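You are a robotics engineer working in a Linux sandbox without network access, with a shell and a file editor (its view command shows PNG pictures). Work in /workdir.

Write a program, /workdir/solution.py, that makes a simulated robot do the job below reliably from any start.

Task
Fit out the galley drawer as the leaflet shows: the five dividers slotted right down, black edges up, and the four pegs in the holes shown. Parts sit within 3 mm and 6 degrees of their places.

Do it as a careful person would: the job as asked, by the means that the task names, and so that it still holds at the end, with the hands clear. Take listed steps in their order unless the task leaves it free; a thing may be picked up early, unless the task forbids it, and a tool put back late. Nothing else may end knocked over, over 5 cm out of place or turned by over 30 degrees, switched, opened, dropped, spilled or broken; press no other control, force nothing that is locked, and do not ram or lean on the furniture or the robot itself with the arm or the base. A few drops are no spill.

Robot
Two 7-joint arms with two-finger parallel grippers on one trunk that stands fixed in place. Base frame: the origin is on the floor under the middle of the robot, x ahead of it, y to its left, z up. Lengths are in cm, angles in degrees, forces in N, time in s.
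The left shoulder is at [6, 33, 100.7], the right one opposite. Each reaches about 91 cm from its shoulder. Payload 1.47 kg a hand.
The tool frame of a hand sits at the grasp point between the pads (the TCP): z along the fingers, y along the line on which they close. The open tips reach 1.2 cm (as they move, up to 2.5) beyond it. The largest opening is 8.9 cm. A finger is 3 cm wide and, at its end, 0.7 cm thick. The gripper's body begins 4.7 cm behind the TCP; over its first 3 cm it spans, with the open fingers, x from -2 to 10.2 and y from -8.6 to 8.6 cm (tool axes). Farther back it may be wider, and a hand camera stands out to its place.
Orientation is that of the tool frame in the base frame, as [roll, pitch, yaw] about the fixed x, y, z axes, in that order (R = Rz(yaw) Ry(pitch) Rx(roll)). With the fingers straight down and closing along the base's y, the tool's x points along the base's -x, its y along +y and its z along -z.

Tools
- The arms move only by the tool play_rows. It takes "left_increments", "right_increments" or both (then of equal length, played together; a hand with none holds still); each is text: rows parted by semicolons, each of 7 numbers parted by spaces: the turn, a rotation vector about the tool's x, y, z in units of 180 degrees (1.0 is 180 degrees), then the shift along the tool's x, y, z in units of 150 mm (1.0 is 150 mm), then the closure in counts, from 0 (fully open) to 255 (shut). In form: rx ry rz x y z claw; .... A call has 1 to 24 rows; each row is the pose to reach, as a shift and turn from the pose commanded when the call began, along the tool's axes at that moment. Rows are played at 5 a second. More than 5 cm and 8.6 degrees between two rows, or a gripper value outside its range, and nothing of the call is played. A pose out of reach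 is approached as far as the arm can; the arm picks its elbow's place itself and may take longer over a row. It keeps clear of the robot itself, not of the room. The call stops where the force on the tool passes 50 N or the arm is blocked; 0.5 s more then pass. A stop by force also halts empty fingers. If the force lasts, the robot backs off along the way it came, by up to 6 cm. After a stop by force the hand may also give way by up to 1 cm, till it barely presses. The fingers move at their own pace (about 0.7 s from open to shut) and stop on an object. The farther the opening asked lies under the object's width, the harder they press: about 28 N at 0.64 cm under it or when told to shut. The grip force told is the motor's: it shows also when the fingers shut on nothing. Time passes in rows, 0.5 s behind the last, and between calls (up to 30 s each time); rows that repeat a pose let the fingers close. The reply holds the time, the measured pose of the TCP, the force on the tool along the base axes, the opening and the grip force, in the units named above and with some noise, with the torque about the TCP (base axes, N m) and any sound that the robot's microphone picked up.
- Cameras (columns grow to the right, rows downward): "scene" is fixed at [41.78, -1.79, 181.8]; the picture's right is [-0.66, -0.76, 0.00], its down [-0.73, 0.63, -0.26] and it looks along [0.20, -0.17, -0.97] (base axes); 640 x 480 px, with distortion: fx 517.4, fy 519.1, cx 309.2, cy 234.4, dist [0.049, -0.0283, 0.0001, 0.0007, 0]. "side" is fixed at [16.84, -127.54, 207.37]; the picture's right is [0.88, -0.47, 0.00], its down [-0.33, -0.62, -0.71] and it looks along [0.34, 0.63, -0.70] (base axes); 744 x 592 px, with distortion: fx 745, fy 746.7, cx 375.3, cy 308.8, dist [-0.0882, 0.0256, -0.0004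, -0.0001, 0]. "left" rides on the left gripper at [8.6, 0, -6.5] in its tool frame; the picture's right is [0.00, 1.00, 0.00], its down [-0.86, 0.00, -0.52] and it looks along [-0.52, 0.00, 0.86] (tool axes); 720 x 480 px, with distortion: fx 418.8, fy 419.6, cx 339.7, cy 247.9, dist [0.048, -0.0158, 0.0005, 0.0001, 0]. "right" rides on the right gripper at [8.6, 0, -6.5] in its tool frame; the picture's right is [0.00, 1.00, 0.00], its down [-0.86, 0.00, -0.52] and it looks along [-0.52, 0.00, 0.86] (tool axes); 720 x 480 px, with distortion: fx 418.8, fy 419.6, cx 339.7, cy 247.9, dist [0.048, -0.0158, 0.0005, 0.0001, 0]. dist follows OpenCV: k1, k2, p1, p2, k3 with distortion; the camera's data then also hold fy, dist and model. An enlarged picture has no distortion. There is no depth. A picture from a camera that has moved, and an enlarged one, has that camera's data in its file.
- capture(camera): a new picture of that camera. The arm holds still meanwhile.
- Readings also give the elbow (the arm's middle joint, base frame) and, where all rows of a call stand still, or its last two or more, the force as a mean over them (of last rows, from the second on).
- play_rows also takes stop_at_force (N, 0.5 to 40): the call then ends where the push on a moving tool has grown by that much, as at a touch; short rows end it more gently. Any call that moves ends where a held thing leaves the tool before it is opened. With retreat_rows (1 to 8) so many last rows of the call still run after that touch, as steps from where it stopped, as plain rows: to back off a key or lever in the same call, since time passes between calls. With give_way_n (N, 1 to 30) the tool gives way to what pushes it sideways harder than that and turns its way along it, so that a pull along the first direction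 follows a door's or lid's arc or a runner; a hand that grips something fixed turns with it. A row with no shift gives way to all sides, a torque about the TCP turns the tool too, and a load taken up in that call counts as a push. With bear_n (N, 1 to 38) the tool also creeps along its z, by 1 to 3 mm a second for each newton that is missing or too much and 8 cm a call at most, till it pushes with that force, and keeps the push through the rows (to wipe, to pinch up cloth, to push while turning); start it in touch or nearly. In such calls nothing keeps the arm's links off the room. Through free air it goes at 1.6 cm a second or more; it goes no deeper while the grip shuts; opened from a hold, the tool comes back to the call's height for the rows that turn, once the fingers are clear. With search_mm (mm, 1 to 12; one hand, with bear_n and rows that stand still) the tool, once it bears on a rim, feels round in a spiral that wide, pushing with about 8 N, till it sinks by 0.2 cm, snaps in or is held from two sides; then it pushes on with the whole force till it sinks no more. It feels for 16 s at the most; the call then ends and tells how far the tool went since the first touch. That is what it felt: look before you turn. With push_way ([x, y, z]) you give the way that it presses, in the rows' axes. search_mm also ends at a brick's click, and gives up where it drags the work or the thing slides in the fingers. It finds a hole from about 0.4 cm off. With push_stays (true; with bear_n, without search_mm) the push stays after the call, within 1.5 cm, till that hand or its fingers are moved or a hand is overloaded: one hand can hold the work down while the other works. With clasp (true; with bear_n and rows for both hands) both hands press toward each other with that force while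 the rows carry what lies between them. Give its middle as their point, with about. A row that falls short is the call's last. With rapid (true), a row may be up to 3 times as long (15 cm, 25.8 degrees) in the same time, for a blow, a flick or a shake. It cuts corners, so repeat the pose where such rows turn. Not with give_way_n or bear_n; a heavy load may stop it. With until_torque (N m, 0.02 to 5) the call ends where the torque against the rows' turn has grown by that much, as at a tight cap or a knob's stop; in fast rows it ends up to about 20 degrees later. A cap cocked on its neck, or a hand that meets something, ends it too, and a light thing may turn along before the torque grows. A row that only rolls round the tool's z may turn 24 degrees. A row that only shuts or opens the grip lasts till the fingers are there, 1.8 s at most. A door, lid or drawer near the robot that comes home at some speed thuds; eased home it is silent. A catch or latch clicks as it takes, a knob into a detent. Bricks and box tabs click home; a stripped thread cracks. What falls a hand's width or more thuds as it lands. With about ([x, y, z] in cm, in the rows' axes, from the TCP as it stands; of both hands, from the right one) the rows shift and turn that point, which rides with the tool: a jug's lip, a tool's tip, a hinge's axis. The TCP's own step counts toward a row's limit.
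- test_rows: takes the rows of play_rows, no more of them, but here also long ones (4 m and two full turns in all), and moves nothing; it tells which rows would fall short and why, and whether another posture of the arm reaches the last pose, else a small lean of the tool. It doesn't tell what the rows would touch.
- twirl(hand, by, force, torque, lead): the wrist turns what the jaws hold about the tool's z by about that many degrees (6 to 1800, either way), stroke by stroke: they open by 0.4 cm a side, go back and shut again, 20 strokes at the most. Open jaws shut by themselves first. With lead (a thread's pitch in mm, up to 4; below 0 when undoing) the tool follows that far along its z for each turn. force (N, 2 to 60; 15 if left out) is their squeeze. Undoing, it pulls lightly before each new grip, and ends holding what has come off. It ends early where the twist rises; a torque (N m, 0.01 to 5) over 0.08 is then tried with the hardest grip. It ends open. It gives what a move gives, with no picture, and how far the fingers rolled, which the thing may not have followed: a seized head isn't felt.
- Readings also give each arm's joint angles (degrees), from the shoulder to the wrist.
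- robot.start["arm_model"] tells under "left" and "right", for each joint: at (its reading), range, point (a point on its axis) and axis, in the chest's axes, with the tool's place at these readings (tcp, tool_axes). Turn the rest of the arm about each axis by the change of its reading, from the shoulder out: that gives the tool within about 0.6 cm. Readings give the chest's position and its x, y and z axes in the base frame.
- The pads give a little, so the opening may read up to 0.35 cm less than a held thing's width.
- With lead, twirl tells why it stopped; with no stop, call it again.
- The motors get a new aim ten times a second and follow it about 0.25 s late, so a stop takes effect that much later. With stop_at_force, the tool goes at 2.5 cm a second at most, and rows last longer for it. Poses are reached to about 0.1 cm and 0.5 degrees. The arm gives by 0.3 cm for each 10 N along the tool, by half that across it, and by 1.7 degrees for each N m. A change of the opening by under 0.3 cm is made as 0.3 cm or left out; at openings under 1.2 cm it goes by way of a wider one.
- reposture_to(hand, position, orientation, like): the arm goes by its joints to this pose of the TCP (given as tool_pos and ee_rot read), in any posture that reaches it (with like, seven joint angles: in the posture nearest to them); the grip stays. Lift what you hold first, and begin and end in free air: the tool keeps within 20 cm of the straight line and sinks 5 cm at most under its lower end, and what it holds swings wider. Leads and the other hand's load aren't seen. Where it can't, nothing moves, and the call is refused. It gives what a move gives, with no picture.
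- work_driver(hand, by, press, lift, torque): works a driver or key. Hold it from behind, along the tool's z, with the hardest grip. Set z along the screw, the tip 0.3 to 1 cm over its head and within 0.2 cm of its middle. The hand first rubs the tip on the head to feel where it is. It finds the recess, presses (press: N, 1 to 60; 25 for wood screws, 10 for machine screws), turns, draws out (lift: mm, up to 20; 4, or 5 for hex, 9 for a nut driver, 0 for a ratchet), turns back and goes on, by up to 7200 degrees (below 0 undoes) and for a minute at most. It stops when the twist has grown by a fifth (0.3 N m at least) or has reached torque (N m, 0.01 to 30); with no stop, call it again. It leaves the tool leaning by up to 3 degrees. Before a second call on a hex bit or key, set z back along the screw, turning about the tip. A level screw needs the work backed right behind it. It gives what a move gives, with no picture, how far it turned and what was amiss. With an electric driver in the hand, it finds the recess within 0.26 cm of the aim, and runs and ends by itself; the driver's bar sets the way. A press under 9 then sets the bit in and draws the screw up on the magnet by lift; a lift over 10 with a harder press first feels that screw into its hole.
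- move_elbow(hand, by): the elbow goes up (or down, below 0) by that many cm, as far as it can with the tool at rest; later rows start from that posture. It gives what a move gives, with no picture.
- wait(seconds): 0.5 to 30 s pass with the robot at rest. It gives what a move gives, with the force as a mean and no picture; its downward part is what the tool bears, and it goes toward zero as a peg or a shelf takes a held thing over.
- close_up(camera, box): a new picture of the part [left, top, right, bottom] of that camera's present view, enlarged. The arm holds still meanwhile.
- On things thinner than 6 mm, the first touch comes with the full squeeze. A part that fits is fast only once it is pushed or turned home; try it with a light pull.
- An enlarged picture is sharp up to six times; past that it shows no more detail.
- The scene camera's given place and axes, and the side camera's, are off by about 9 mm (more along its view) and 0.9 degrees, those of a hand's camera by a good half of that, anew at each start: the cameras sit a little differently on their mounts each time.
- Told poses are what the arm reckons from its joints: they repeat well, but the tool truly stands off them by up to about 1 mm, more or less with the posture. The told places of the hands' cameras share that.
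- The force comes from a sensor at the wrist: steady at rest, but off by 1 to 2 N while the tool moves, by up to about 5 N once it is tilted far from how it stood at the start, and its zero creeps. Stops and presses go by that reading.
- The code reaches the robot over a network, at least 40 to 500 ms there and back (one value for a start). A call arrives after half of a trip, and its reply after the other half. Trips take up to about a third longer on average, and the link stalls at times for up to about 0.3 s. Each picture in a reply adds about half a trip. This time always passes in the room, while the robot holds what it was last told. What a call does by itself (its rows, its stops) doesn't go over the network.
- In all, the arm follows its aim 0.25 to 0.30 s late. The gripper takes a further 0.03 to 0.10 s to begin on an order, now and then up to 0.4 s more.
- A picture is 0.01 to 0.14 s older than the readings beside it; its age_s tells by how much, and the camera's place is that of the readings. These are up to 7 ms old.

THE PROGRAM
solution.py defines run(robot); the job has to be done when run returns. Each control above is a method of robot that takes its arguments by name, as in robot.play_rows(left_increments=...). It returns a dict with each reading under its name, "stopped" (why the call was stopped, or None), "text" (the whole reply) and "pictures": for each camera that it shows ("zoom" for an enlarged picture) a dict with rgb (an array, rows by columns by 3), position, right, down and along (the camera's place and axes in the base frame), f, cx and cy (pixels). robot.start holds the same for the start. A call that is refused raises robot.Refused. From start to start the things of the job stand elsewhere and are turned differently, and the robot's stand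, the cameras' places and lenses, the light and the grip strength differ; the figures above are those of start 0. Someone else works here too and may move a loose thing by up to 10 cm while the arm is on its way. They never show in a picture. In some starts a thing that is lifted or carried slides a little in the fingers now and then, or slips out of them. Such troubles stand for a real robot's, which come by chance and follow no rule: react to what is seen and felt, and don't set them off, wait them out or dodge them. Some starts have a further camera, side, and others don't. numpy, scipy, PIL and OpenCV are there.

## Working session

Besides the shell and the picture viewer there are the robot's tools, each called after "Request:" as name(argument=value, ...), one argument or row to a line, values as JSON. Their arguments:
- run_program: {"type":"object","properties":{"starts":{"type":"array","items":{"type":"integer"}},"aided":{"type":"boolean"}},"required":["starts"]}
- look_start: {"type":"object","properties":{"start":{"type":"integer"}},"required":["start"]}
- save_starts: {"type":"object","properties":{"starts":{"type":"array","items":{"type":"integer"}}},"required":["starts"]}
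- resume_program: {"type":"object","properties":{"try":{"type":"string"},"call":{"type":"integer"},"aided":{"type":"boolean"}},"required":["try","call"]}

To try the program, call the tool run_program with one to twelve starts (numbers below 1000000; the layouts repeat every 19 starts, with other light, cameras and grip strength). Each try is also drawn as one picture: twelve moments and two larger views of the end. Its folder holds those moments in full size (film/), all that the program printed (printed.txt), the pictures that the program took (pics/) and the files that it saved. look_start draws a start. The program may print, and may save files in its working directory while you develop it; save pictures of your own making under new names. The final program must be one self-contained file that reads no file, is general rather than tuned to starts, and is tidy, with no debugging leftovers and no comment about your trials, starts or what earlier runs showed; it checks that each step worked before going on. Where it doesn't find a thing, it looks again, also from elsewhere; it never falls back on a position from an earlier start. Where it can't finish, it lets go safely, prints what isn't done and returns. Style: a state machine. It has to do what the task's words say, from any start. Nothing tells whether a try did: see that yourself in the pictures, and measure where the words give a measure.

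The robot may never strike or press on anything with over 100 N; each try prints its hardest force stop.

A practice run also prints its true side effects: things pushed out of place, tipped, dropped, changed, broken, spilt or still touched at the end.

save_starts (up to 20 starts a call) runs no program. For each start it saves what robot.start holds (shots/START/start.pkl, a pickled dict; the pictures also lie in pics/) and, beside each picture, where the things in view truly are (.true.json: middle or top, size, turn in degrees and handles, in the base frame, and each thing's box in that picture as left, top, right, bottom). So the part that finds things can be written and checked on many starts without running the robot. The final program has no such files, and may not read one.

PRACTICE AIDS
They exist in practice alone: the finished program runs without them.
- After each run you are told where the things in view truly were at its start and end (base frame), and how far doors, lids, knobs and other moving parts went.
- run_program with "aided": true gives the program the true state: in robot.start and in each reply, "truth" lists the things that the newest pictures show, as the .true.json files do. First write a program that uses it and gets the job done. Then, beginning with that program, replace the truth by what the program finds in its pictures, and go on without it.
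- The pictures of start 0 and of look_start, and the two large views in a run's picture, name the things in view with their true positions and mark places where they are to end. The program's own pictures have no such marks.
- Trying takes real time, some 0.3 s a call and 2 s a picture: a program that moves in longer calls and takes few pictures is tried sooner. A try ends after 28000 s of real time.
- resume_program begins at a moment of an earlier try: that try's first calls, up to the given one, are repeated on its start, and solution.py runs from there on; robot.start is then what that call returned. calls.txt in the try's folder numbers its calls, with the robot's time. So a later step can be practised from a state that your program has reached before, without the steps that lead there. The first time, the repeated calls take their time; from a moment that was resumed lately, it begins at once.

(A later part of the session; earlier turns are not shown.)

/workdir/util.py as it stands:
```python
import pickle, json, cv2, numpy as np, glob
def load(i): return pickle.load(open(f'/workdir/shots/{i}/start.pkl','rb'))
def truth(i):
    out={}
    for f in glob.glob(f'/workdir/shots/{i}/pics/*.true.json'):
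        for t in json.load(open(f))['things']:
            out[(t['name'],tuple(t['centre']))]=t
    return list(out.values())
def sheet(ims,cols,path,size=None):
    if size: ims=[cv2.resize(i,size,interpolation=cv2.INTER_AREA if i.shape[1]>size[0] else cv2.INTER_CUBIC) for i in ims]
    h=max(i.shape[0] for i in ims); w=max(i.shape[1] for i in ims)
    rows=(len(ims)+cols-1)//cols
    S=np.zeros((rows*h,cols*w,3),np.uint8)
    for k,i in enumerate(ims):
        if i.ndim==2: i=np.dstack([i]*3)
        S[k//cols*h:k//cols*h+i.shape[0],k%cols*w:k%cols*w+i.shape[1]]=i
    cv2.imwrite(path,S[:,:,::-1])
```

View /workdir/tmp/scenes0.png

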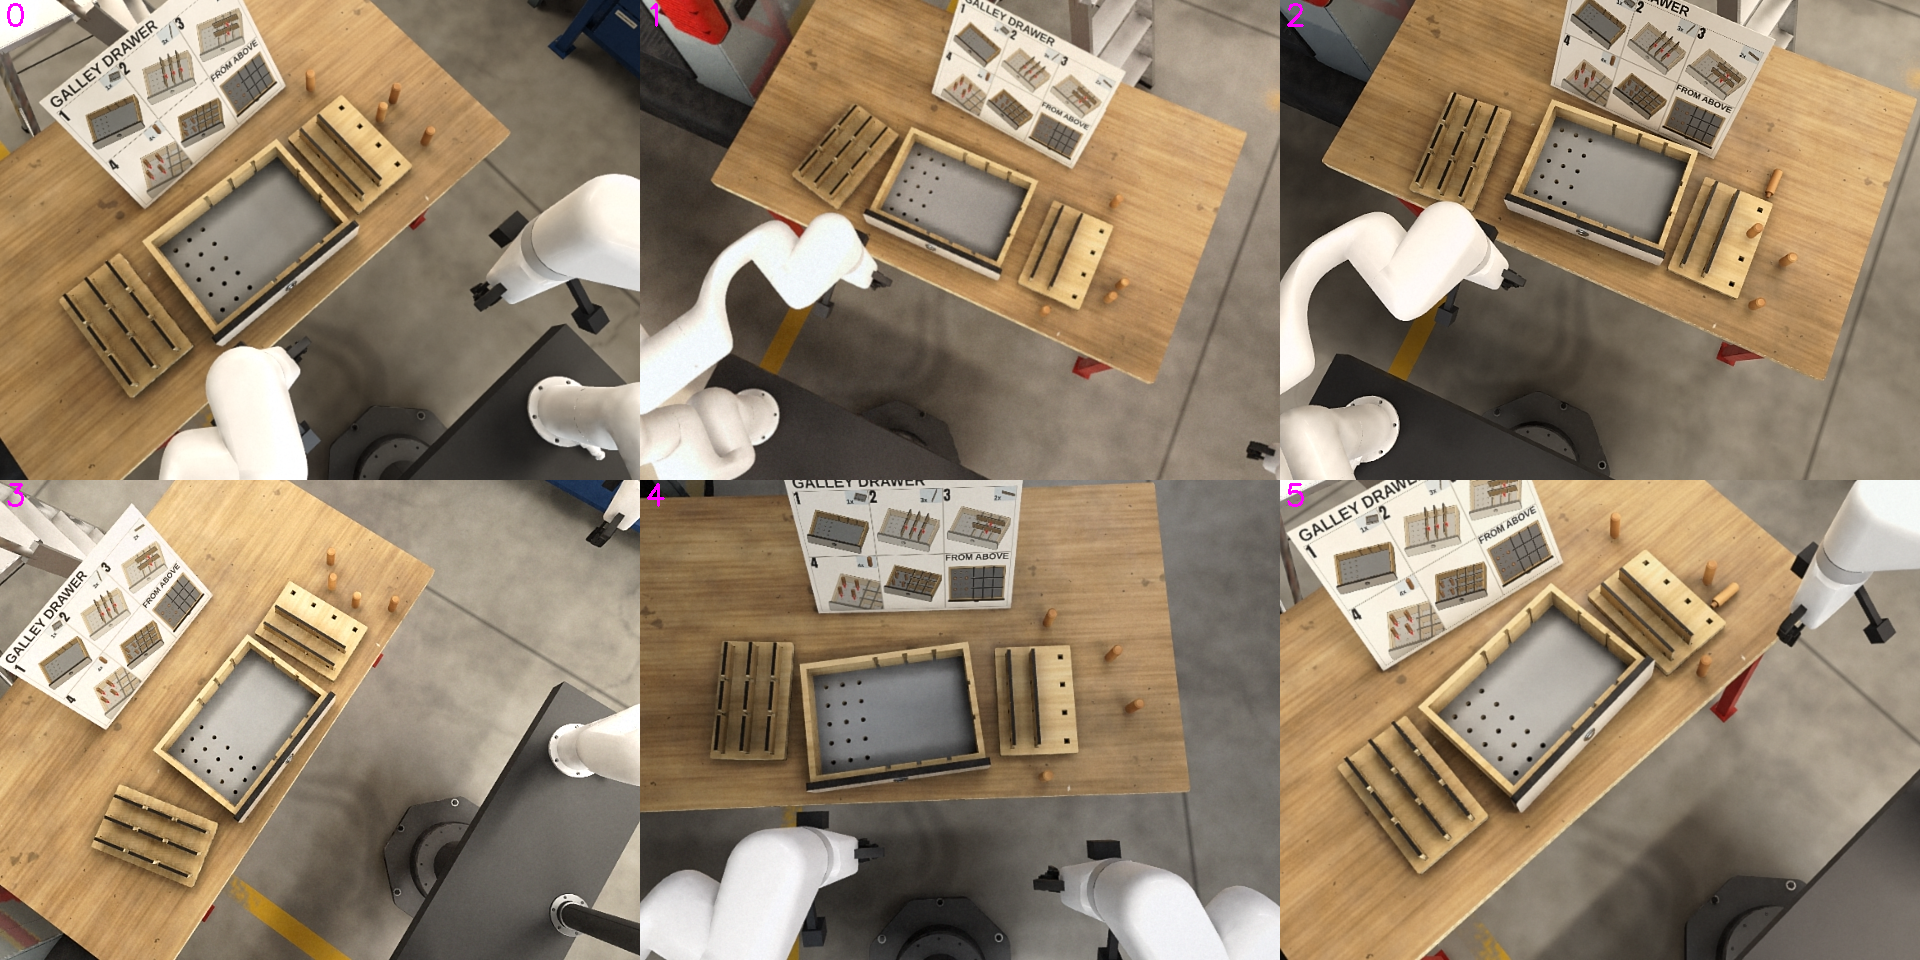

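View /workdir/tmp/scenes1.png

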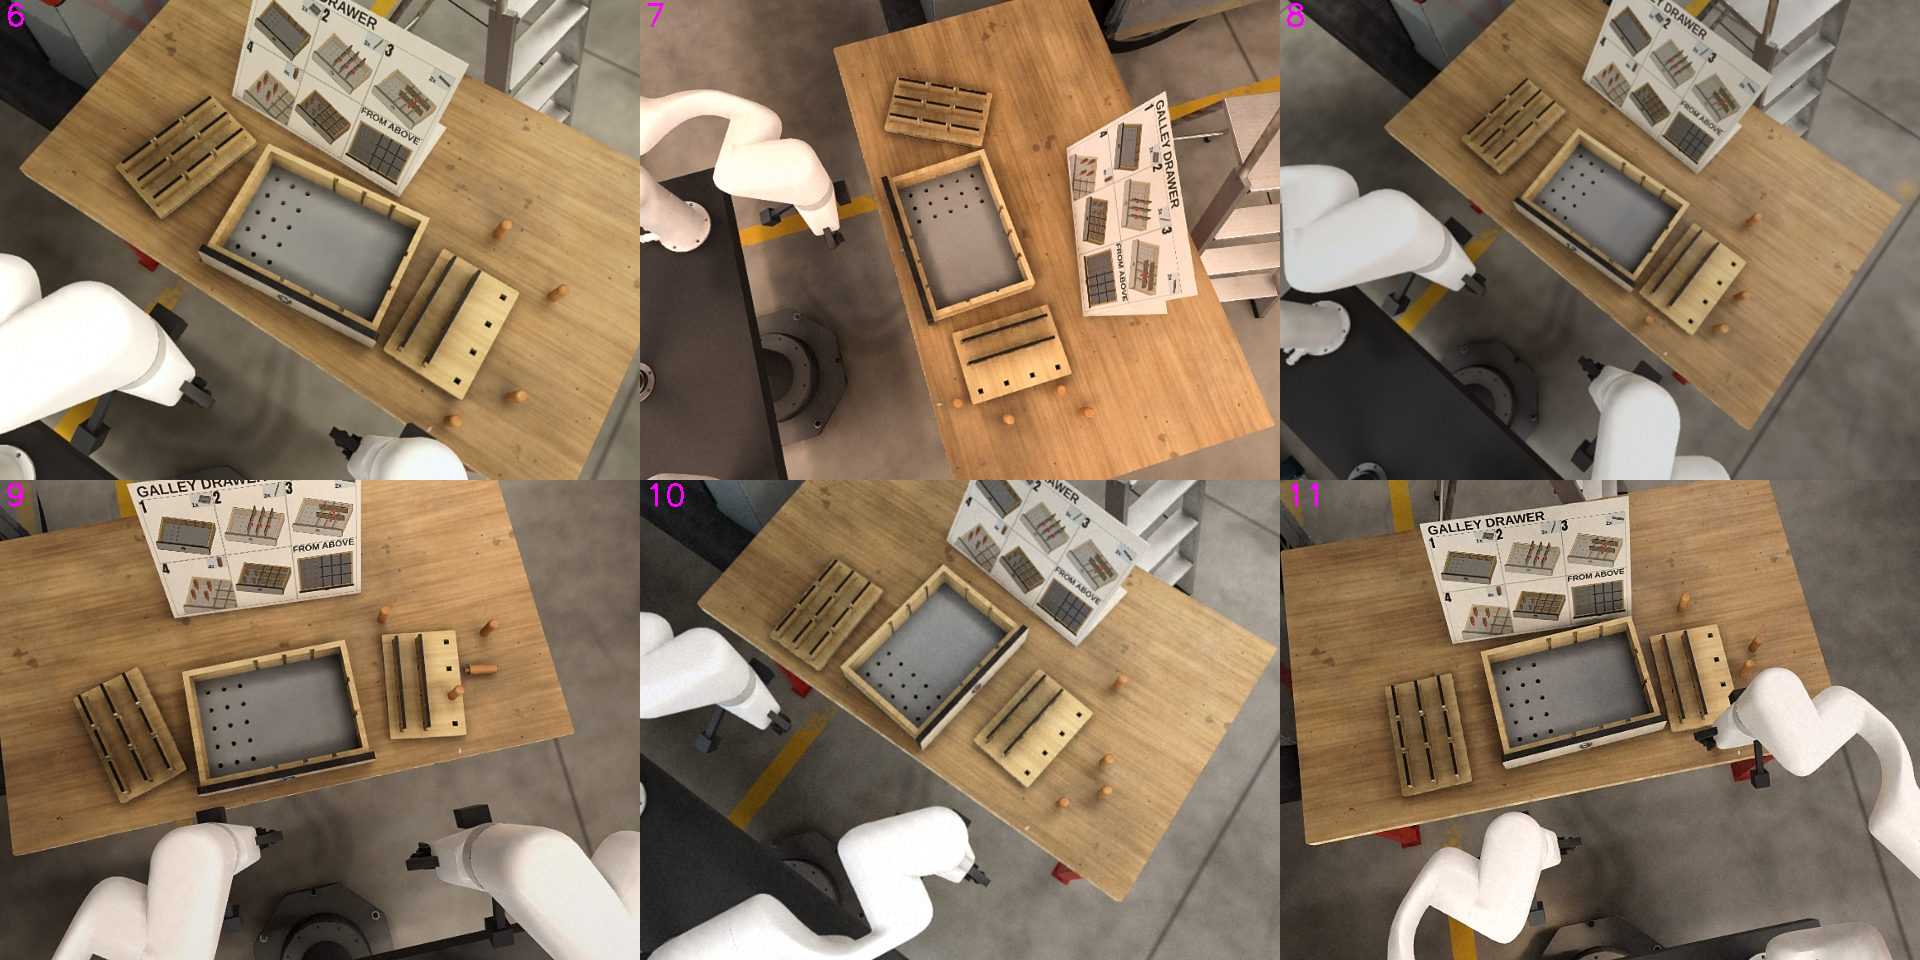

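View /workdir/tmp/scenes2.png

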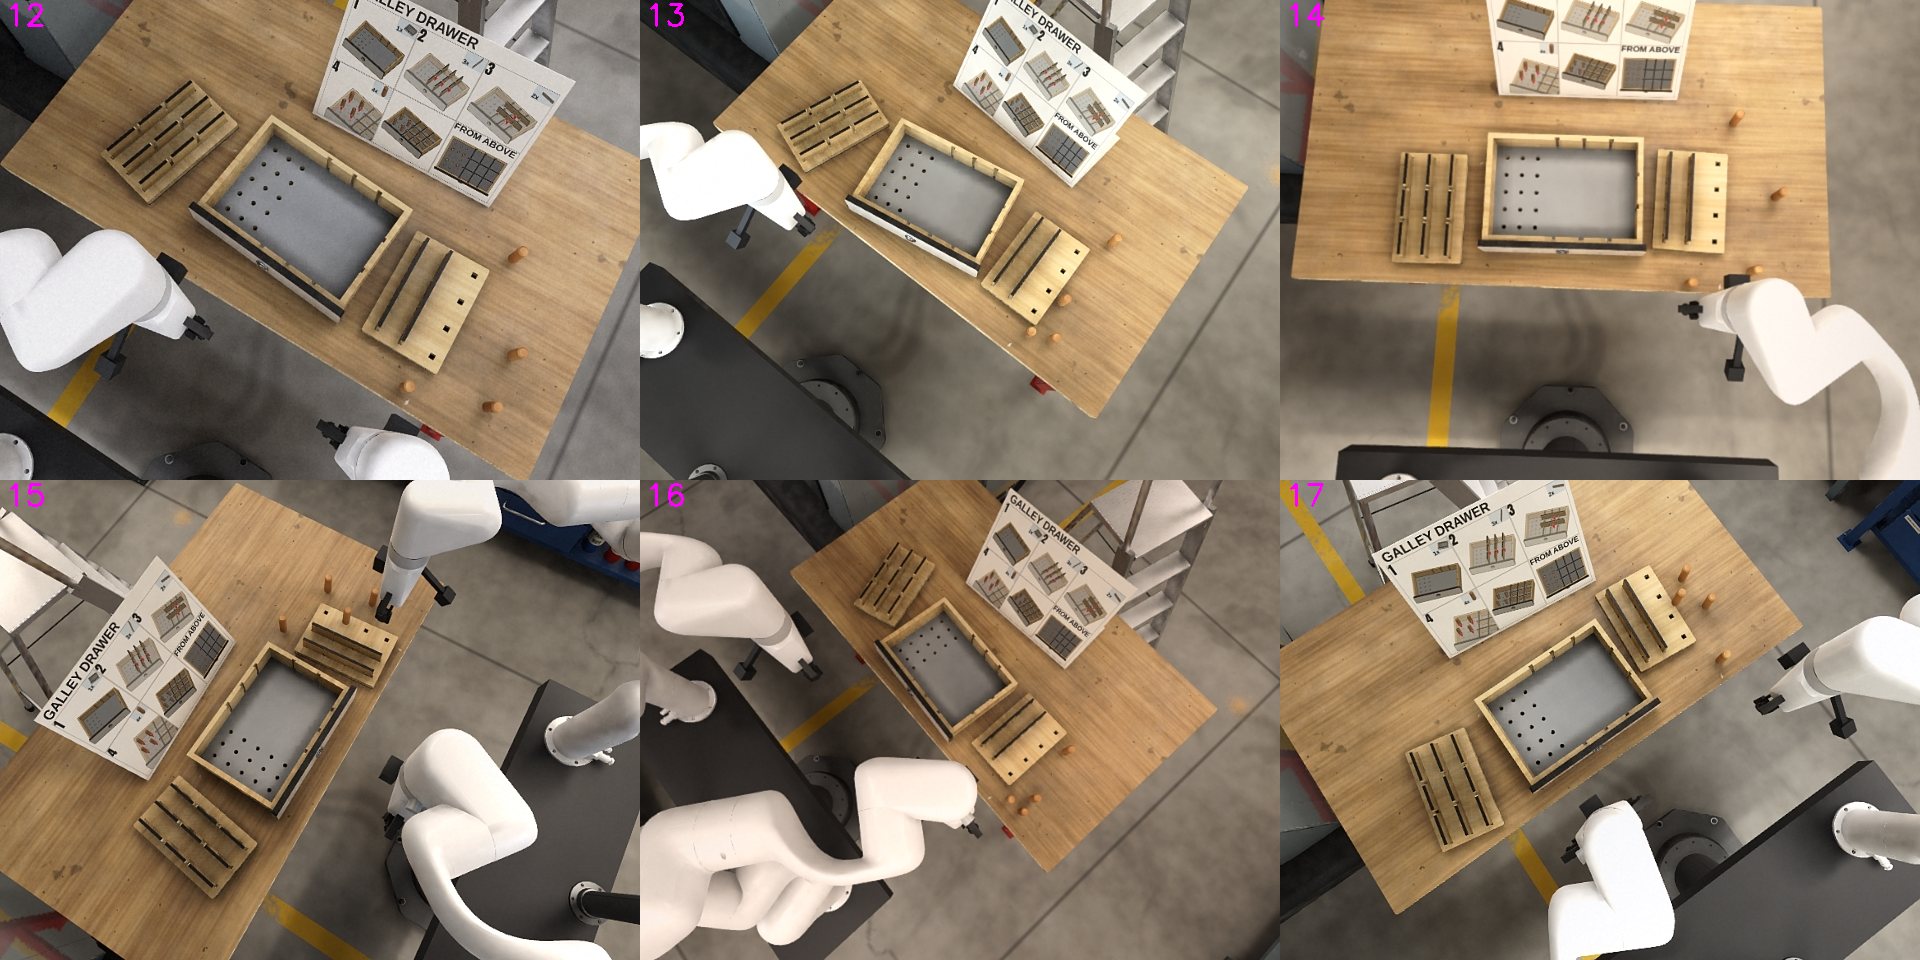

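```bash
cd /workdir; cat > solution.py <<'E'
import numpy as np, cv2, pickle
def proj(p,P):
    d=np.array(P)-p['position']; z=d@p['along']
    return np.array([p['f']*(d@p['right'])/z+p['cx'], p['f']*(d@p['down'])/z+p['cy']])
def run(robot):
    s=robot.start
    print(s['truth'])
    for cam,boxes in (('scene',[(140,0,400,150),(170,60,280,143),(280,60,390,143),(380,90,510,250),(300,150,460,290),(60,150,220,290)]),):
        for b in boxes:
            r=robot.close_up(camera=cam,box=list(b))
            print(r['text']); print({k:(v.shape if k=='rgb' else v) for k,v in r['pictures']['zoom'].items()})
    r=robot.capture(camera='left'); print(r.keys(), r['text'])
    r=robot.play_rows(left_increments='0 0 0 0 0 -0.1 0'); print(r.keys(), r['text'], r['pictures'].keys())
    r=robot.test_rows(left_increments='0 0 0 -2 0 -0.1 0;0 0 0 -4 0 -0.1 0'); print(r)
E
```

```text
(no output)
```

Request:
run_program(
  starts=[4],
  aided=true,
)

```text
start 4: the program ran to its end; ended at 5 s after 9 calls; force stops 0; side effects: none; picture: runs/002_start4/film.png
truly, at the start (base frame, cm): galley drawer middle [68.6, 6.2, 77.9], turned -84.0 degrees; cross divider middle [74.4, 40.7, 76.9], turned -3.0 degrees; cross divider middle [74.1, 35.7, 76.9], turned -3.0 degrees; cross divider middle [73.9, 30.7, 76.9], turned -3.0 degrees; comb divider middle [72.0, -18.0, 76.9], turned 0.0 degrees; comb divider middle [72.0, -23.0, 76.9], turned 0.0 degrees; bowl peg middle [69.4, -43.1, 77.5], turned 146.0 degrees; bowl peg middle [55.8, -24.0, 77.5], turned -137.0 degrees; bowl peg middle [88.9, -27.2, 77.5], turned 24.0 degrees; bowl peg middle [80.6, -39.8, 77.5], turned -65.0 degrees; parts board middle [72.0, -23.5, 74.9], turned -90.0 degrees
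truly, at the end (base frame, cm): galley drawer middle [68.6, 6.2, 77.9], turned -84.0 degrees; cross divider middle [74.4, 40.7, 76.9], turned -3.0 degrees; cross divider middle [74.1, 35.7, 76.9], turned -3.0 degrees; cross divider middle [73.9, 30.7, 76.9], turned -3.0 degrees; comb divider middle [72.0, -18.0, 76.9], turned 0.0 degrees; comb divider middle [72.0, -23.0, 76.9], turned 0.0 degrees; bowl peg middle [69.4, -43.1, 77.5], turned 146.0 degrees; bowl peg middle [55.8, -24.0, 77.5], turned -137.0 degrees; bowl peg middle [88.9, -27.2, 77.5], turned 24.0 degrees; bowl peg middle [80.6, -39.8, 77.5], turned -65.0 degrees; parts board middle [72.0, -23.5, 74.9], turned -90.0 degrees
 [0.1, 0.0, 0.0]
left_wrist_torque: [0.0, 0.02, 0.0]
left_grip_width: 8.89
left_grip_force: 0.1
left_joint angles: [58.3, -10.1, -27.9, 110.6, -4.8, 78.3, -148.2]
left_elbow: [7.8, 34.8, 130.4]
right_tool_pos: [39.61, -23.95, 104.21]
right_ee_rot: [-180.0, 0.0, 179.9]
right_ft_force: [-0.2, -0.1, -0.3]
right_wrist_torque: [0.02, -0.03, 0.0]
right_grip_width: 8.89
right_grip_force: 0.0
right_joint angles: [75.5, -40.1, -44.5, 127.6, -27.0, 84.1, -138.3]
right_elbow: [5.6, -49.41, 125.51]
left joints allow a turn about the tool's z of: [30.0, -320.0]
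chest position: [-0.01, 0.0, 100.71]
chest axes: [[1.0, 0.0, 0.0], [0.0, 1.0, 0.0], [0.0, 0.0, 1.0]] dict_keys([])
{'stopped': None, 'text': 'left hand would fall short: row 1, 2 (row 1: the arm is stretched; short by 7.4 cm and 0.0 degrees; no clear posture reaches the last pose from here)', 'left hand would fall short': 'row 1, 2 (row 1: the arm is stretched; short by 7.4 cm and 0.0 degrees; no clear posture reaches the last pose from here)', 'truth': [{'name': 'galley drawer', 'centre': [68.6, 6.2, 77.9], 'size': [36.0, 26.1, 7.8], 'yaw': -84.0, 'tilt': 0, 'foot_top_z': [74.0, 81.8]}, {'name': 'cross divider', 'centre': [74.4, 40.7, 76.9], 'size': [22.5, 0.6, 5.0], 'yaw': -3.0, 'tilt': 0, 'foot_top_z': [74.4, 79.4]}, {'name': 'cross divider', 'centre': [74.1, 35.7, 76.9], 'size': [22.5, 0.6, 5.0], 'yaw': -3.0, 'tilt': 0, 'foot_top_z': [74.4, 79.4]}, {'name': 'cross divider', 'centre': [73.9, 30.7, 76.9], 'size': [22.5, 0.6, 5.0], 'yaw': -3.0, 'tilt': 0, 'foot_top_z': [74.4, 79.4]}, {'name': 'comb divider', 'centre': [72.0, -18.0, 76.9], 'size': [20.0, 0.6, 5.0], 'yaw': 0.0, 'tilt': 0, 'foot_top_z': [74.4, 79.4]}, {'name': 'comb divider', 'centre': [72.0, -23.0, 76.9], 'size': [20.0, 0.6, 5.0], 'yaw': 0.0, 'tilt': 0, 'foot_top_z': [74.4, 79.4]}, {'name': 'bowl peg', 'centre': [69.4, -43.1, 77.5], 'size': [2.0, 2.0, 7.0], 'yaw': 146.0, 'tilt': 0, 'foot_top_z': [74.0, 81.1]}, {'name': 'bowl peg', 'centre': [55.8, -24.0, 77.5], 'size': [2.0, 2.0, 7.0], 'yaw': -137.0, 'tilt': 0, 'foot_top_z': [74.0, 81.1]}, {'name': 'bowl peg', 'centre': [88.9, -27.2, 77.5], 'size': [2.0, 2.0, 7.0], 'yaw': 24.0, 'tilt': 0, 'foot_top_z': [74.0, 81.1]}, {'name': 'bowl peg', 'centre': [80.6, -39.8, 77.5], 'size': [2.0, 2.0, 7.0], 'yaw': -65.0, 'tilt': 0, 'foot_top_z': [74.0, 81.1]}, {'name':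 'parts board', 'centre': [72.0, -23.5, 74.9], 'size': [16.0, 23.0, 1.8], 'yaw': -90.0, 'tilt': 0, 'foot_top_z': [74.0, 75.8]}], 'pictures': {}}
```

```bash
cd /workdir; ls -R runs/002_start4; cat runs/002_start4/calls.txt; head -c 3500 runs/002_start4/printed.txt | tail -c 1800; python3 -c "
from util import *
fs=sorted(glob.glob('runs/002_start4/pics/*zoom*.png'));print(fs)
ims=[cv2.imread(f)[:,:,::-1] for f in fs]; print([i.shape for i in ims])
sheet(ims,3,'tmp/a.png')"
```

```text
runs/002_start4:
calls.txt
film
film.png
pics
printed.txt
solution.py

runs/002_start4/film:
00_0s.png
01_0s.png
02_0s.png
03_0s.png
04_0s.png
05_0s.png
06_5s.png
07_5s.png
08_5s.png
09_5s.png
10_5s.png
11_5s.png

runs/002_start4/pics:
000_left.json
000_left.png
000_right.json
000_right.png
000_scene.json
000_scene.png
000_side.json
000_side.png
001_zoom.json
001_zoom.png
002_zoom.json
002_zoom.png
003_zoom.json
003_zoom.png
004_zoom.json
004_zoom.png
005_zoom.json
005_zoom.png
006_zoom.json
006_zoom.png
007_left.json
007_left.png
1 0.2 s close_up
2 0.6 s close_up
3 1.1 s close_up
4 1.6 s close_up
5 2.0 s close_up
6 2.5 s close_up
7 3.0 s capture
8 4.1 s play_rows
9 4.4 s test_rows
 1287.9, 'cx': 416.2, 'cy': 606.1, 'age_s': 0.1, 'rgb': (480, 640, 3)}
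5.84 times; it has an f, cx and cy of its own
{'position': array([ 48.03,  -3.67, 183.94]), 'right': array([-0.0391, -0.9992,  0.    ]), 'down': array([-0.9796,  0.0383, -0.1975]), 'along': array([ 0.1974, -0.0077, -0.9803]), 'f': 3041.0, 'cx': 809.4, 'cy': 1009.5, 'age_s': 0.102, 'rgb': (480, 640, 3)}
5.83 times; it has an f, cx and cy of its own
{'position': array([ 48.03,  -3.67, 183.94]), 'right': array([-0.0391, -0.9992,  0.    ]), 'down': array([-0.9796,  0.0383, -0.1975]), 'along': array([ 0.1974, -0.0077, -0.9803]), 'f': 3037.2, 'cx': 170.1, 'cy': 1009.0, 'age_s': 0.07, 'rgb': (480, 640, 3)}
3.02 times; it has an f, cx and cy of its own
{'position': array([ 48.03,  -3.67, 183.94]), 'right': array([-0.0391, -0.9992,  0.    ]), 'down': array([-0.9796,  0.0383, -0.1975]), 'along': array([ 0.1974, -0.0077, -0.9803]), 'f': 1574.5, 'cx': -87.9, 'cy': 432.9, 'age_s': 0.065, 'rgb': (480, 640, 3)}
3.44 times; it has an f, cx and cy of its own
{'position': array([ 48.03,  -3.67, 183.94]), 'right': array([-0.0391, -0.9992,  0.    ]), 'down': array([-0.9796,  0.0383, -0.1975]), 'along': array([ 0.1974, -0.0077, -0.9803]), 'f': 1793.2, 'cx': 77.3, 'cy': 289.1, 'age_s': 0.126, 'rgb': (480, 640, 3)}
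3.45 times; it has an f, cx and cy of its own
{'position': array([ 48.03,  -3.67, 183.94]), 'right': array([-0.0391, -0.9992,  0.    ]), 'down': array([-0.9796,  0.0383, -0.1975]), 'along': array([ 0.1974, -0.0077, -0.9803]), 'f': 1795.3, 'cx': 899.0, 'cy': 289.2, 'age_s': 0.064, 'rgb': (480, 640, 3)}
dict_keys(['stopped', 'text', 'taken', 'truth', 'pictures']) taken
dict_keys(['stopped', 'text', 'time_s', 'left_tool_pos', 'left_ee_rot', 'left_ft_force', 'left_wrist_torque', 'left_grip_width', 'left_grip_force',['runs/002_start4/pics/001_zoom.png', 'runs/002_start4/pics/002_zoom.png', 'runs/002_start4/pics/003_zoom.png', 'runs/002_start4/pics/004_zoom.png', 'runs/002_start4/pics/005_zoom.png', 'runs/002_start4/pics/006_zoom.png']
[(480, 640, 3), (480, 640, 3), (480, 640, 3), (480, 640, 3), (480, 640, 3), (480, 640, 3)]
```

View /workdir/tmp/a.png

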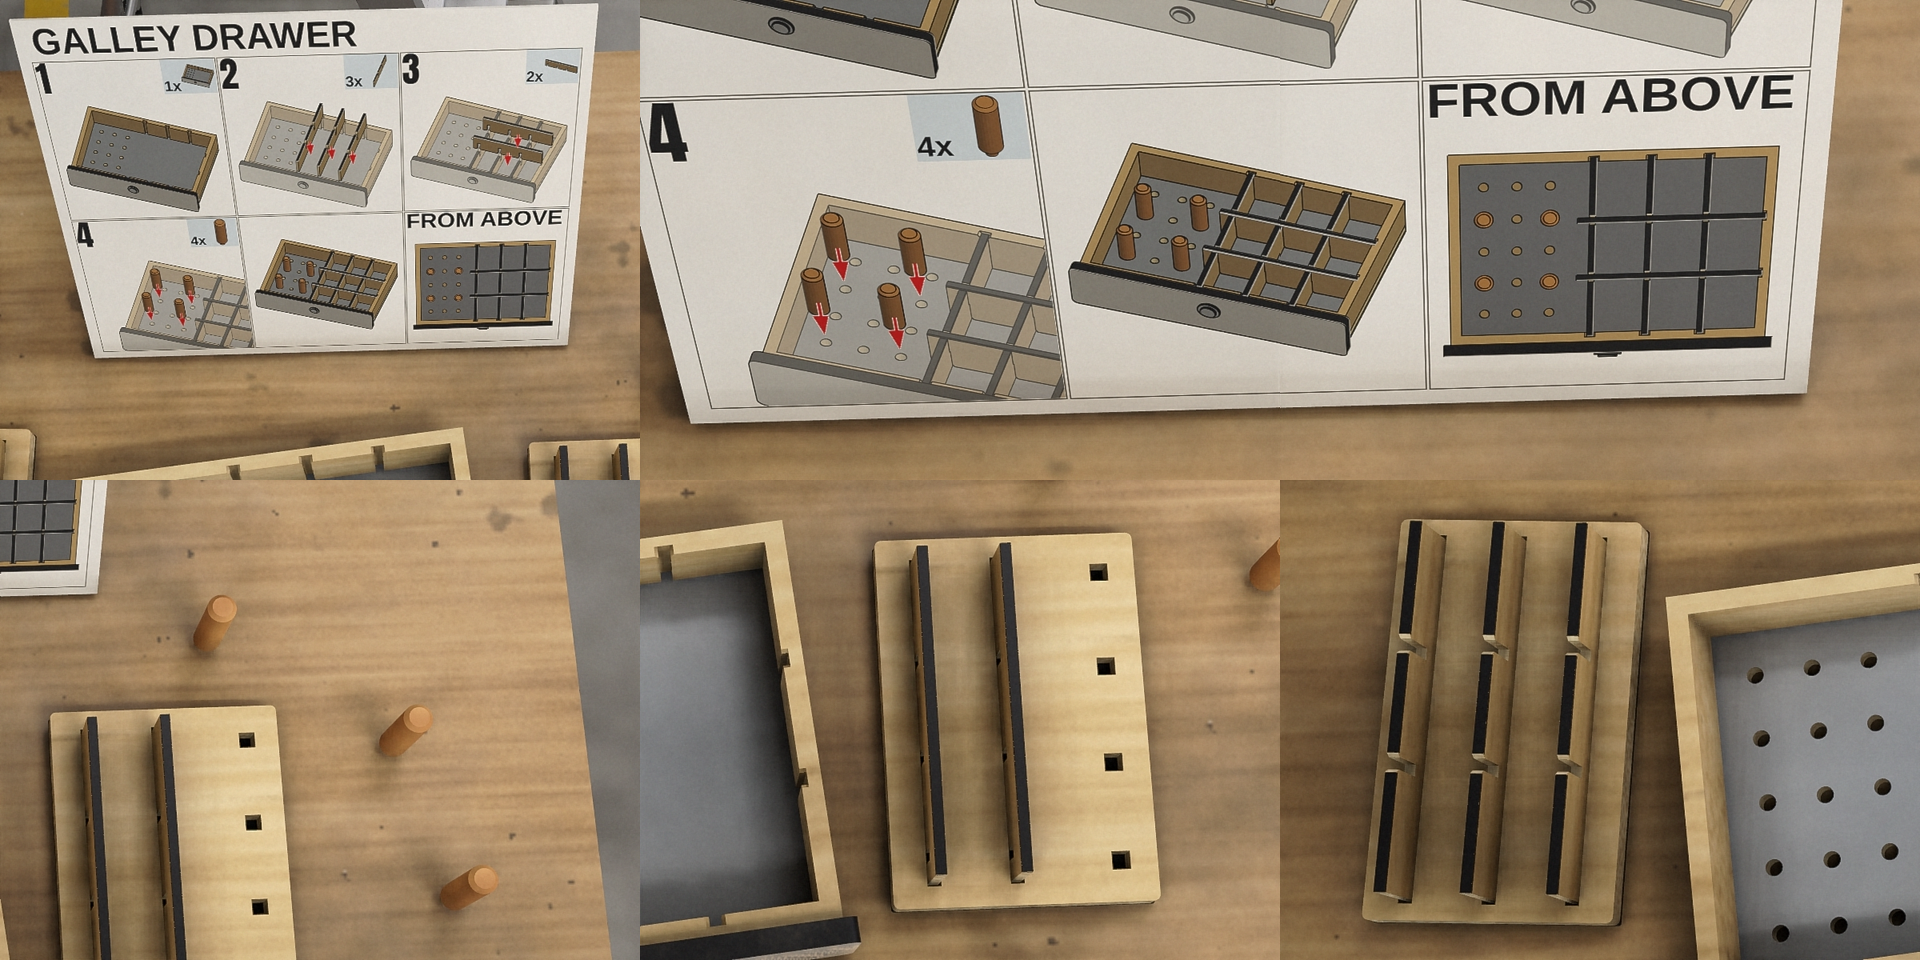

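```bash
cd /workdir; cat > solution.py <<'E'
import numpy as np, cv2, pickle
def proj(p,P):
    d=np.array(P)-p['position']; z=d@p['along']
    return np.array([p['f']*(d@p['right'])/z+p['cx'], p['f']*(d@p['down'])/z+p['cy']]), z
def zoom(robot,cam,P,half):
    p=robot.start['pictures'][cam]
    (u,v),z=proj(p,P); r=half*p['f']/z
    H,W=p['rgb'].shape[:2]
    b=[max(0,u-r),max(0,v-r),min(W,u+r),min(H,v+r)]
    return robot.close_up(camera=cam,box=[int(x) for x in b])['pictures']['zoom']
def run(robot):
    s=robot.start; out={}
    p=s['pictures']['scene']; im=p['rgb']
    # leaflet: white on the plane z=82 behind the drawer
    xs,ys=np.meshgrid(np.arange(88,104,1.),np.arange(-40,50,1.))
    P=np.stack([xs.ravel(),ys.ravel(),np.full(xs.size,80.)],1)
    uv=np.array([proj(p,q)[0] for q in P]).round().astype(int)
    ok=(uv[:,0]>=0)&(uv[:,0]<640)&(uv[:,1]>=0)&(uv[:,1]<480)
    c=im[uv[ok,1],uv[ok,0]].astype(float); w=(c.min(1)>150)&(c.min(1)/c.max(1)>0.78)
    m=P[ok][w].mean(0)
    out['leaf']=zoom(robot,'scene',m,24)
    out['leaf2']=zoom(robot,'scene',m+[0,-12,0],11)
    T=s['truth']
    cb=np.mean([t['centre'] for t in T if t['name']=='comb divider'],0)
    out['comb']=zoom(robot,'scene',cb,12)
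    out['combside']=zoom(robot,'side',cb,12)
    d=[t['centre'] for t in T if t['name']=='galley drawer'][0]
    out['drawer']=zoom(robot,'scene',d,22)
    for k,t in enumerate([t for t in T if t['name']=='bowl peg']):
        if t['centre'][2]<76: out['lying']=zoom(robot,'scene',t['centre'],6)
    pickle.dump(out,open('zooms.pkl','wb'))
E
```

```text
(no output)
```

Request:
run_program(
  starts=[1,2,5,7,9,10,15,18],
  aided=true,
)

```text
start 1: the program ran to its end; ended at 2 s after 5 calls; force stops 0; side effects: none; picture: runs/003_start1/film.png
truly, at the start (base frame, cm): galley drawer middle [71.5, 12.1, 77.9], turned -90.0 degrees; cross divider middle [73.5, 47.4, 76.9], turned -12.0 degrees; cross divider middle [72.5, 42.5, 76.9], turned -12.0 degrees; cross divider middle [71.4, 37.7, 76.9], turned -12.0 degrees; comb divider middle [72.0, -13.0, 76.9], turned 0.0 degrees; comb divider middle [72.0, -18.0, 76.9], turned 0.0 degrees; bowl peg middle [56.3, -18.9, 77.5], turned -137.0 degrees; bowl peg middle [70.1, -33.2, 77.5], turned -102.0 degrees; bowl peg middle [66.0, -31.8, 77.5], turned -90.0 degrees; bowl peg middle [88.8, -24.5, 77.5], turned 8.0 degrees
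truly, at the end (base frame, cm): galley drawer middle [71.5, 12.1, 77.9], turned -90.0 degrees; cross divider middle [73.5, 47.4, 76.9], turned -12.0 degrees; cross divider middle [72.5, 42.5, 76.9], turned -12.0 degrees; cross divider middle [71.4, 37.7, 76.9], turned -12.0 degrees; comb divider middle [72.0, -13.0, 76.9], turned 0.0 degrees; comb divider middle [72.0, -18.0, 76.9], turned 0.0 degrees; bowl peg middle [56.3, -18.9, 77.5], turned -137.0 degrees; bowl peg middle [70.1, -33.2, 77.5], turned -102.0 degrees; bowl peg middle [66.0, -31.8, 77.5], turned -90.0 degrees; bowl peg middle [88.8, -24.5, 77.5], turned 8.0 degrees

start 2: the program ran to its end; ended at 1 s after 6 calls; force stops 0; side effects: none; picture: runs/003_start2/film.png
truly, at the start (base frame, cm): galley drawer middle [72.3, 9.8, 77.9], turned -87.0 degrees; cross divider middle [66.6, 47.6, 76.9], turned 5.0 degrees; cross divider middle [67.1, 42.6, 76.9], turned 5.0 degrees; cross divider middle [67.5, 37.7, 76.9], turned 5.0 degrees; comb divider middle [72.0, -13.0, 76.9], turned 0.0 degrees; comb divider middle [72.0, -18.0, 76.9], turned 0.0 degrees; bowl peg middle [60.6, -30.1, 77.5], turned -108.0 degrees; bowl peg middle [72.1, -33.0, 77.5], turned -38.0 degrees; bowl peg middle [75.0, -24.3, 78.3], turned -90.0 degrees; bowl peg middle [88.3, -25.1, 75.0], turned -92.0 degrees; parts board middle [67.1, 42.6, 74.9], turned -85.0 degrees
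truly, at the end (base frame, cm): galley drawer middle [72.3, 9.8, 77.9], turned -87.0 degrees; cross divider middle [66.6, 47.6, 76.9], turned 5.0 degrees; cross divider middle [67.1, 42.6, 76.9], turned 5.0 degrees; cross divider middle [67.5, 37.7, 76.9], turned 5.0 degrees; comb divider middle [72.0, -13.0, 76.9], turned 0.0 degrees; comb divider middle [72.0, -18.0, 76.9], turned 0.0 degrees; bowl peg middle [60.6, -30.1, 77.5], turned -108.0 degrees; bowl peg middle [72.1, -33.0, 77.5], turned -38.0 degrees; bowl peg middle [75.0, -24.3, 78.3], turned -90.0 degrees; bowl peg middle [88.3, -25.1, 75.0], turned -92.0 degrees; parts board middle [67.1, 42.6, 74.9], turned -85.0 degrees

start 5: the program ran to its end; ended at 2 s after 6 calls; force stops 0; side effects: none; picture: runs/003_start5/film.png
truly, at the start (base frame, cm): galley drawer middle [73.1, 10.7, 77.9], turned -84.0 degrees; cross divider middle [74.7, 44.2, 76.9], turned -1.0 degrees; cross divider middle [74.7, 39.2, 76.9], turned -1.0 degrees; cross divider middle [74.6, 34.2, 76.9], turned -1.0 degrees; comb divider middle [72.0, -13.0, 76.9], turned 0.0 degrees; comb divider middle [72.0, -18.0, 76.9], turned 0.0 degrees; bowl peg middle [56.5, -15.6, 77.5], turned 46.0 degrees; bowl peg middle [65.2, -30.9, 75.0], turned -179.0 degrees; bowl peg middle [69.9, -30.9, 77.5], turned -139.0 degrees; bowl peg middle [90.7, -24.6, 77.5], turned -167.0 degrees; parts board middle [72.0, -18.5, 74.9], turned -90.0 degrees
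truly, at the end (base frame, cm): galley drawer middle [73.1, 10.7, 77.9], turned -84.0 degrees; cross divider middle [74.7, 44.2, 76.9], turned -1.0 degrees; cross divider middle [74.7, 39.2, 76.9], turned -1.0 degrees; cross divider middle [74.6, 34.2, 76.9], turned -1.0 degrees; comb divider middle [72.0, -13.0, 76.9], turned 0.0 degrees; comb divider middle [72.0, -18.0, 76.9], turned 0.0 degrees; bowl peg middle [56.5, -15.6, 77.5], turned 46.0 degrees; bowl peg middle [65.2, -30.9, 75.0], turned -179.0 degrees; bowl peg middle [69.9, -30.9, 77.5], turned -139.0 degrees; bowl peg middle [90.7, -24.6, 77.5], turned -167.0 degrees; parts board middle [72.0, -18.5, 74.9], turned -90.0 degrees

start 7: the program ran to its end; ended at 1 s after 5 calls; force stops 0; side effects: none; picture: runs/003_start7/film.png
truly, at the start (base frame, cm): galley drawer middle [67.9, 11.0, 77.9], turned -88.0 degrees; cross divider middle [75.9, 48.5, 76.9], turned -28.0 degrees; cross divider middle [73.6, 44.1, 76.9], turned -28.0 degrees; cross divider middle [71.2, 39.7, 76.9], turned -28.0 degrees; comb divider middle [72.0, -13.0, 76.9], turned 0.0 degrees; comb divider middle [72.0, -18.0, 76.9], turned 0.0 degrees; bowl peg middle [57.5, -25.0, 77.5], turned 13.0 degrees; bowl peg middle [66.9, -31.4, 77.5], turned -54.0 degrees; bowl peg middle [83.3, -34.8, 77.5], turned 134.0 degrees; bowl peg middle [79.3, -29.0, 77.5], turned 4.0 degrees
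truly, at the end (base frame, cm): galley drawer middle [67.9, 11.0, 77.9], turned -88.0 degrees; cross divider middle [75.9, 48.5, 76.9], turned -28.0 degrees; cross divider middle [73.6, 44.1, 76.9], turned -28.0 degrees; cross divider middle [71.2, 39.7, 76.9], turned -28.0 degrees; comb divider middle [72.0, -13.0, 76.9], turned 0.0 degrees; comb divider middle [72.0, -18.0, 76.9], turned 0.0 degrees; bowl peg middle [57.5, -25.0, 77.5], turned 13.0 degrees; bowl peg middle [66.9, -31.4, 77.5], turned -54.0 degrees; bowl peg middle [83.3, -34.8, 77.5], turned 134.0 degrees; bowl peg middle [79.3, -29.0, 77.5], turned 4.0 degrees

start 9: the program ran to its end; ended at 1 s after 6 calls; force stops 0; side effects: none; picture: runs/003_start9/film.png
truly, at the start (base frame, cm): galley drawer middle [67.8, -2.7, 77.9], turned -91.0 degrees; cross divider middle [70.3, 33.3, 76.9], turned 16.0 degrees; cross divider middle [71.7, 28.5, 76.9], turned 16.0 degrees; cross divider middle [73.0, 23.7, 76.9], turned 16.0 degrees; comb divider middle [69.8, -29.5, 76.9], turned -9.0 degrees; comb divider middle [69.0, -34.5, 76.9], turned -9.0 degrees; bowl peg middle [77.3, -50.9, 77.5], turned 48.0 degrees; bowl peg middle [65.1, -40.2, 78.3], turned -99.0 degrees; bowl peg middle [69.5, -47.9, 75.0], turned 171.0 degrees; bowl peg middle [85.1, -29.8, 77.5], turned 46.0 degrees; parts board middle [71.7, 28.5, 74.9], turned -74.0 degrees
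truly, at the end (base frame, cm): galley drawer middle [67.8, -2.7, 77.9], turned -91.0 degrees; cross divider middle [70.3, 33.3, 76.9], turned 16.0 degrees; cross divider middle [71.7, 28.5, 76.9], turned 16.0 degrees; cross divider middle [73.0, 23.7, 76.9], turned 16.0 degrees; comb divider middle [69.8, -29.5, 76.9], turned -9.0 degrees; comb divider middle [69.0, -34.5, 76.9], turned -9.0 degrees; bowl peg middle [77.3, -50.9, 77.5], turned 48.0 degrees; bowl peg middle [65.1, -40.2, 78.3], turned -99.0 degrees; bowl peg middle [69.5, -47.9, 75.0], turned 171.0 degrees; bowl peg middle [85.1, -29.8, 77.5], turned 46.0 degrees; parts board middle [71.7, 28.5, 74.9], turned -74.0 degrees

start 10: the program ran to its end; ended at 1 s after 5 calls; force stops 0; side effects: none; picture: runs/003_start10/film.png
truly, at the start (base frame, cm): galley drawer middle [73.6, -5.2, 77.9], turned -7.0 degrees; cross divider middle [68.0, 27.8, 76.9], turned 0.0 degrees; cross divider middle [68.0, 22.8, 76.9], turned 0.0 degrees; cross divider middle [67.9, 17.8, 76.9], turned 0.0 degrees; comb divider middle [73.6, -27.6, 76.9], turned -7.0 degrees; comb divider middle [73.0, -32.5, 76.9], turned -7.0 degrees; bowl peg middle [61.6, -47.4, 77.5], turned 81.0 degrees; bowl peg middle [68.9, -53.5, 77.5], turned -21.0 degrees; bowl peg middle [75.0, -50.3, 77.5], turned 21.0 degrees; bowl peg middle [92.1, -43.3, 77.5], turned -148.0 degrees
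truly, at the end (base frame, cm): galley drawer middle [73.6, -5.2, 77.9], turned -7.0 degrees; cross divider middle [68.0, 27.8, 76.9], turned 0.0 degrees; cross divider middle [68.0, 22.8, 76.9], turned 0.0 degrees; cross divider middle [67.9, 17.8, 76.9], turned 0.0 degrees; comb divider middle [73.6, -27.6, 76.9], turned -7.0 degrees; comb divider middle [73.0, -32.5, 76.9], turned -7.0 degrees; bowl peg middle [61.6, -47.4, 77.5], turned 81.0 degrees; bowl peg middle [68.9, -53.5, 77.5], turned -21.0 degrees; bowl peg middle [75.0, -50.3, 77.5], turned 21.0 degrees; bowl peg middle [92.1, -43.3, 77.5], turned -148.0 degrees

start 15: the program ran to its end; ended at 2 s after 5 calls; force stops 0; side effects: none; picture: runs/003_start15/film.png
truly, at the start (base frame, cm): galley drawer middle [70.1, 1.6, 77.9], turned -91.0 degrees; cross divider middle [73.4, 37.4, 76.9], turned -8.0 degrees; cross divider middle [72.7, 32.4, 76.9], turned -8.0 degrees; cross divider middle [72.0, 27.5, 76.9], turned -8.0 degrees; comb divider middle [66.0, -22.3, 76.9], turned 3.0 degrees; comb divider middle [66.3, -27.3, 76.9], turned 3.0 degrees; bowl peg middle [66.2, -42.4, 77.5], turned 142.0 degrees; bowl peg middle [78.9, -39.9, 77.5], turned 150.0 degrees; bowl peg middle [69.6, -33.5, 78.3], turned -87.0 degrees; bowl peg middle [83.1, -23.3, 77.5], turned -13.0 degrees; parts board middle [66.3, -27.8, 74.9], turned -87.0 degrees
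truly, at the end (base frame, cm): galley drawer middle [70.1, 1.6, 77.9], turned -91.0 degrees; cross divider middle [73.4, 37.4, 76.9], turned -8.0 degrees; cross divider middle [72.7, 32.4, 76.9], turned -8.0 degrees; cross divider middle [72.0, 27.5, 76.9], turned -8.0 degrees; comb divider middle [66.0, -22.3, 76.9], turned 3.0 degrees; comb divider middle [66.3, -27.3, 76.9], turned 3.0 degrees; bowl peg middle [66.2, -42.4, 77.5], turned 142.0 degrees; bowl peg middle [78.9, -39.9, 77.5], turned 150.0 degrees; bowl peg middle [69.6, -33.5, 78.3], turned -87.0 degrees; bowl peg middle [83.1, -23.3, 77.5], turned -13.0 degrees; parts board middle [66.3, -27.8, 74.9], turned -87.0 degrees

start 18: the program ran to its end; ended at 1 s after 5 calls; force stops 0; side effects: none; picture: runs/003_start18/film.png
truly, at the start (base frame, cm): galley drawer middle [70.8, -5.0, 77.9], turned -89.0 degrees; cross divider middle [78.5, 30.9, 76.9], turned -12.0 degrees; cross divider middle [77.4, 26.0, 76.9], turned -12.0 degrees; cross divider middle [76.4, 21.1, 76.9], turned -12.0 degrees; comb divider middle [71.3, -27.9, 76.9], turned 1.0 degrees; comb divider middle [71.4, -32.9, 76.9], turned 1.0 degrees; bowl peg middle [56.9, -46.4, 77.5], turned -86.0 degrees; bowl peg middle [60.3, -51.8, 77.5], turned -12.0 degrees; bowl peg middle [64.9, -50.6, 77.5], turned -141.0 degrees; bowl peg middle [87.1, -47.3, 77.5], turned 11.0 degrees
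truly, at the end (base frame, cm): galley drawer middle [70.8, -5.0, 77.9], turned -89.0 degrees; cross divider middle [78.5, 30.9, 76.9], turned -12.0 degrees; cross divider middle [77.4, 26.0, 76.9], turned -12.0 degrees; cross divider middle [76.4, 21.1, 76.9], turned -12.0 degrees; comb divider middle [71.3, -27.9, 76.9], turned 1.0 degrees; comb divider middle [71.4, -32.9, 76.9], turned 1.0 degrees; bowl peg middle [56.9, -46.4, 77.5], turned -86.0 degrees; bowl peg middle [60.3, -51.8, 77.5], turned -12.0 degrees; bowl peg middle [64.9, -50.6, 77.5], turned -141.0 degrees; bowl peg middle [87.1, -47.3, 77.5], turned 11.0 degrees; parts board middle [77.4, 26.0, 74.9], turned -102.0 degrees
```

```bash
cd /workdir; python3 -c "
from util import *
Z=[pickle.load(open(f,'rb')) for f in [f'runs/003_start{i}/zooms.pkl' for i in (1,2,5,7,9,10,15,18)]]
sheet([z['leaf']['rgb'] for z in Z],4,'tmp/a.png',(480,360))
sheet([z['combside']['rgb'] for z in Z]+[z['lying']['rgb'] for z in Z if 'lying' in z],4,'tmp/b.png',(480,360))
"
```

```text
(no output)
```

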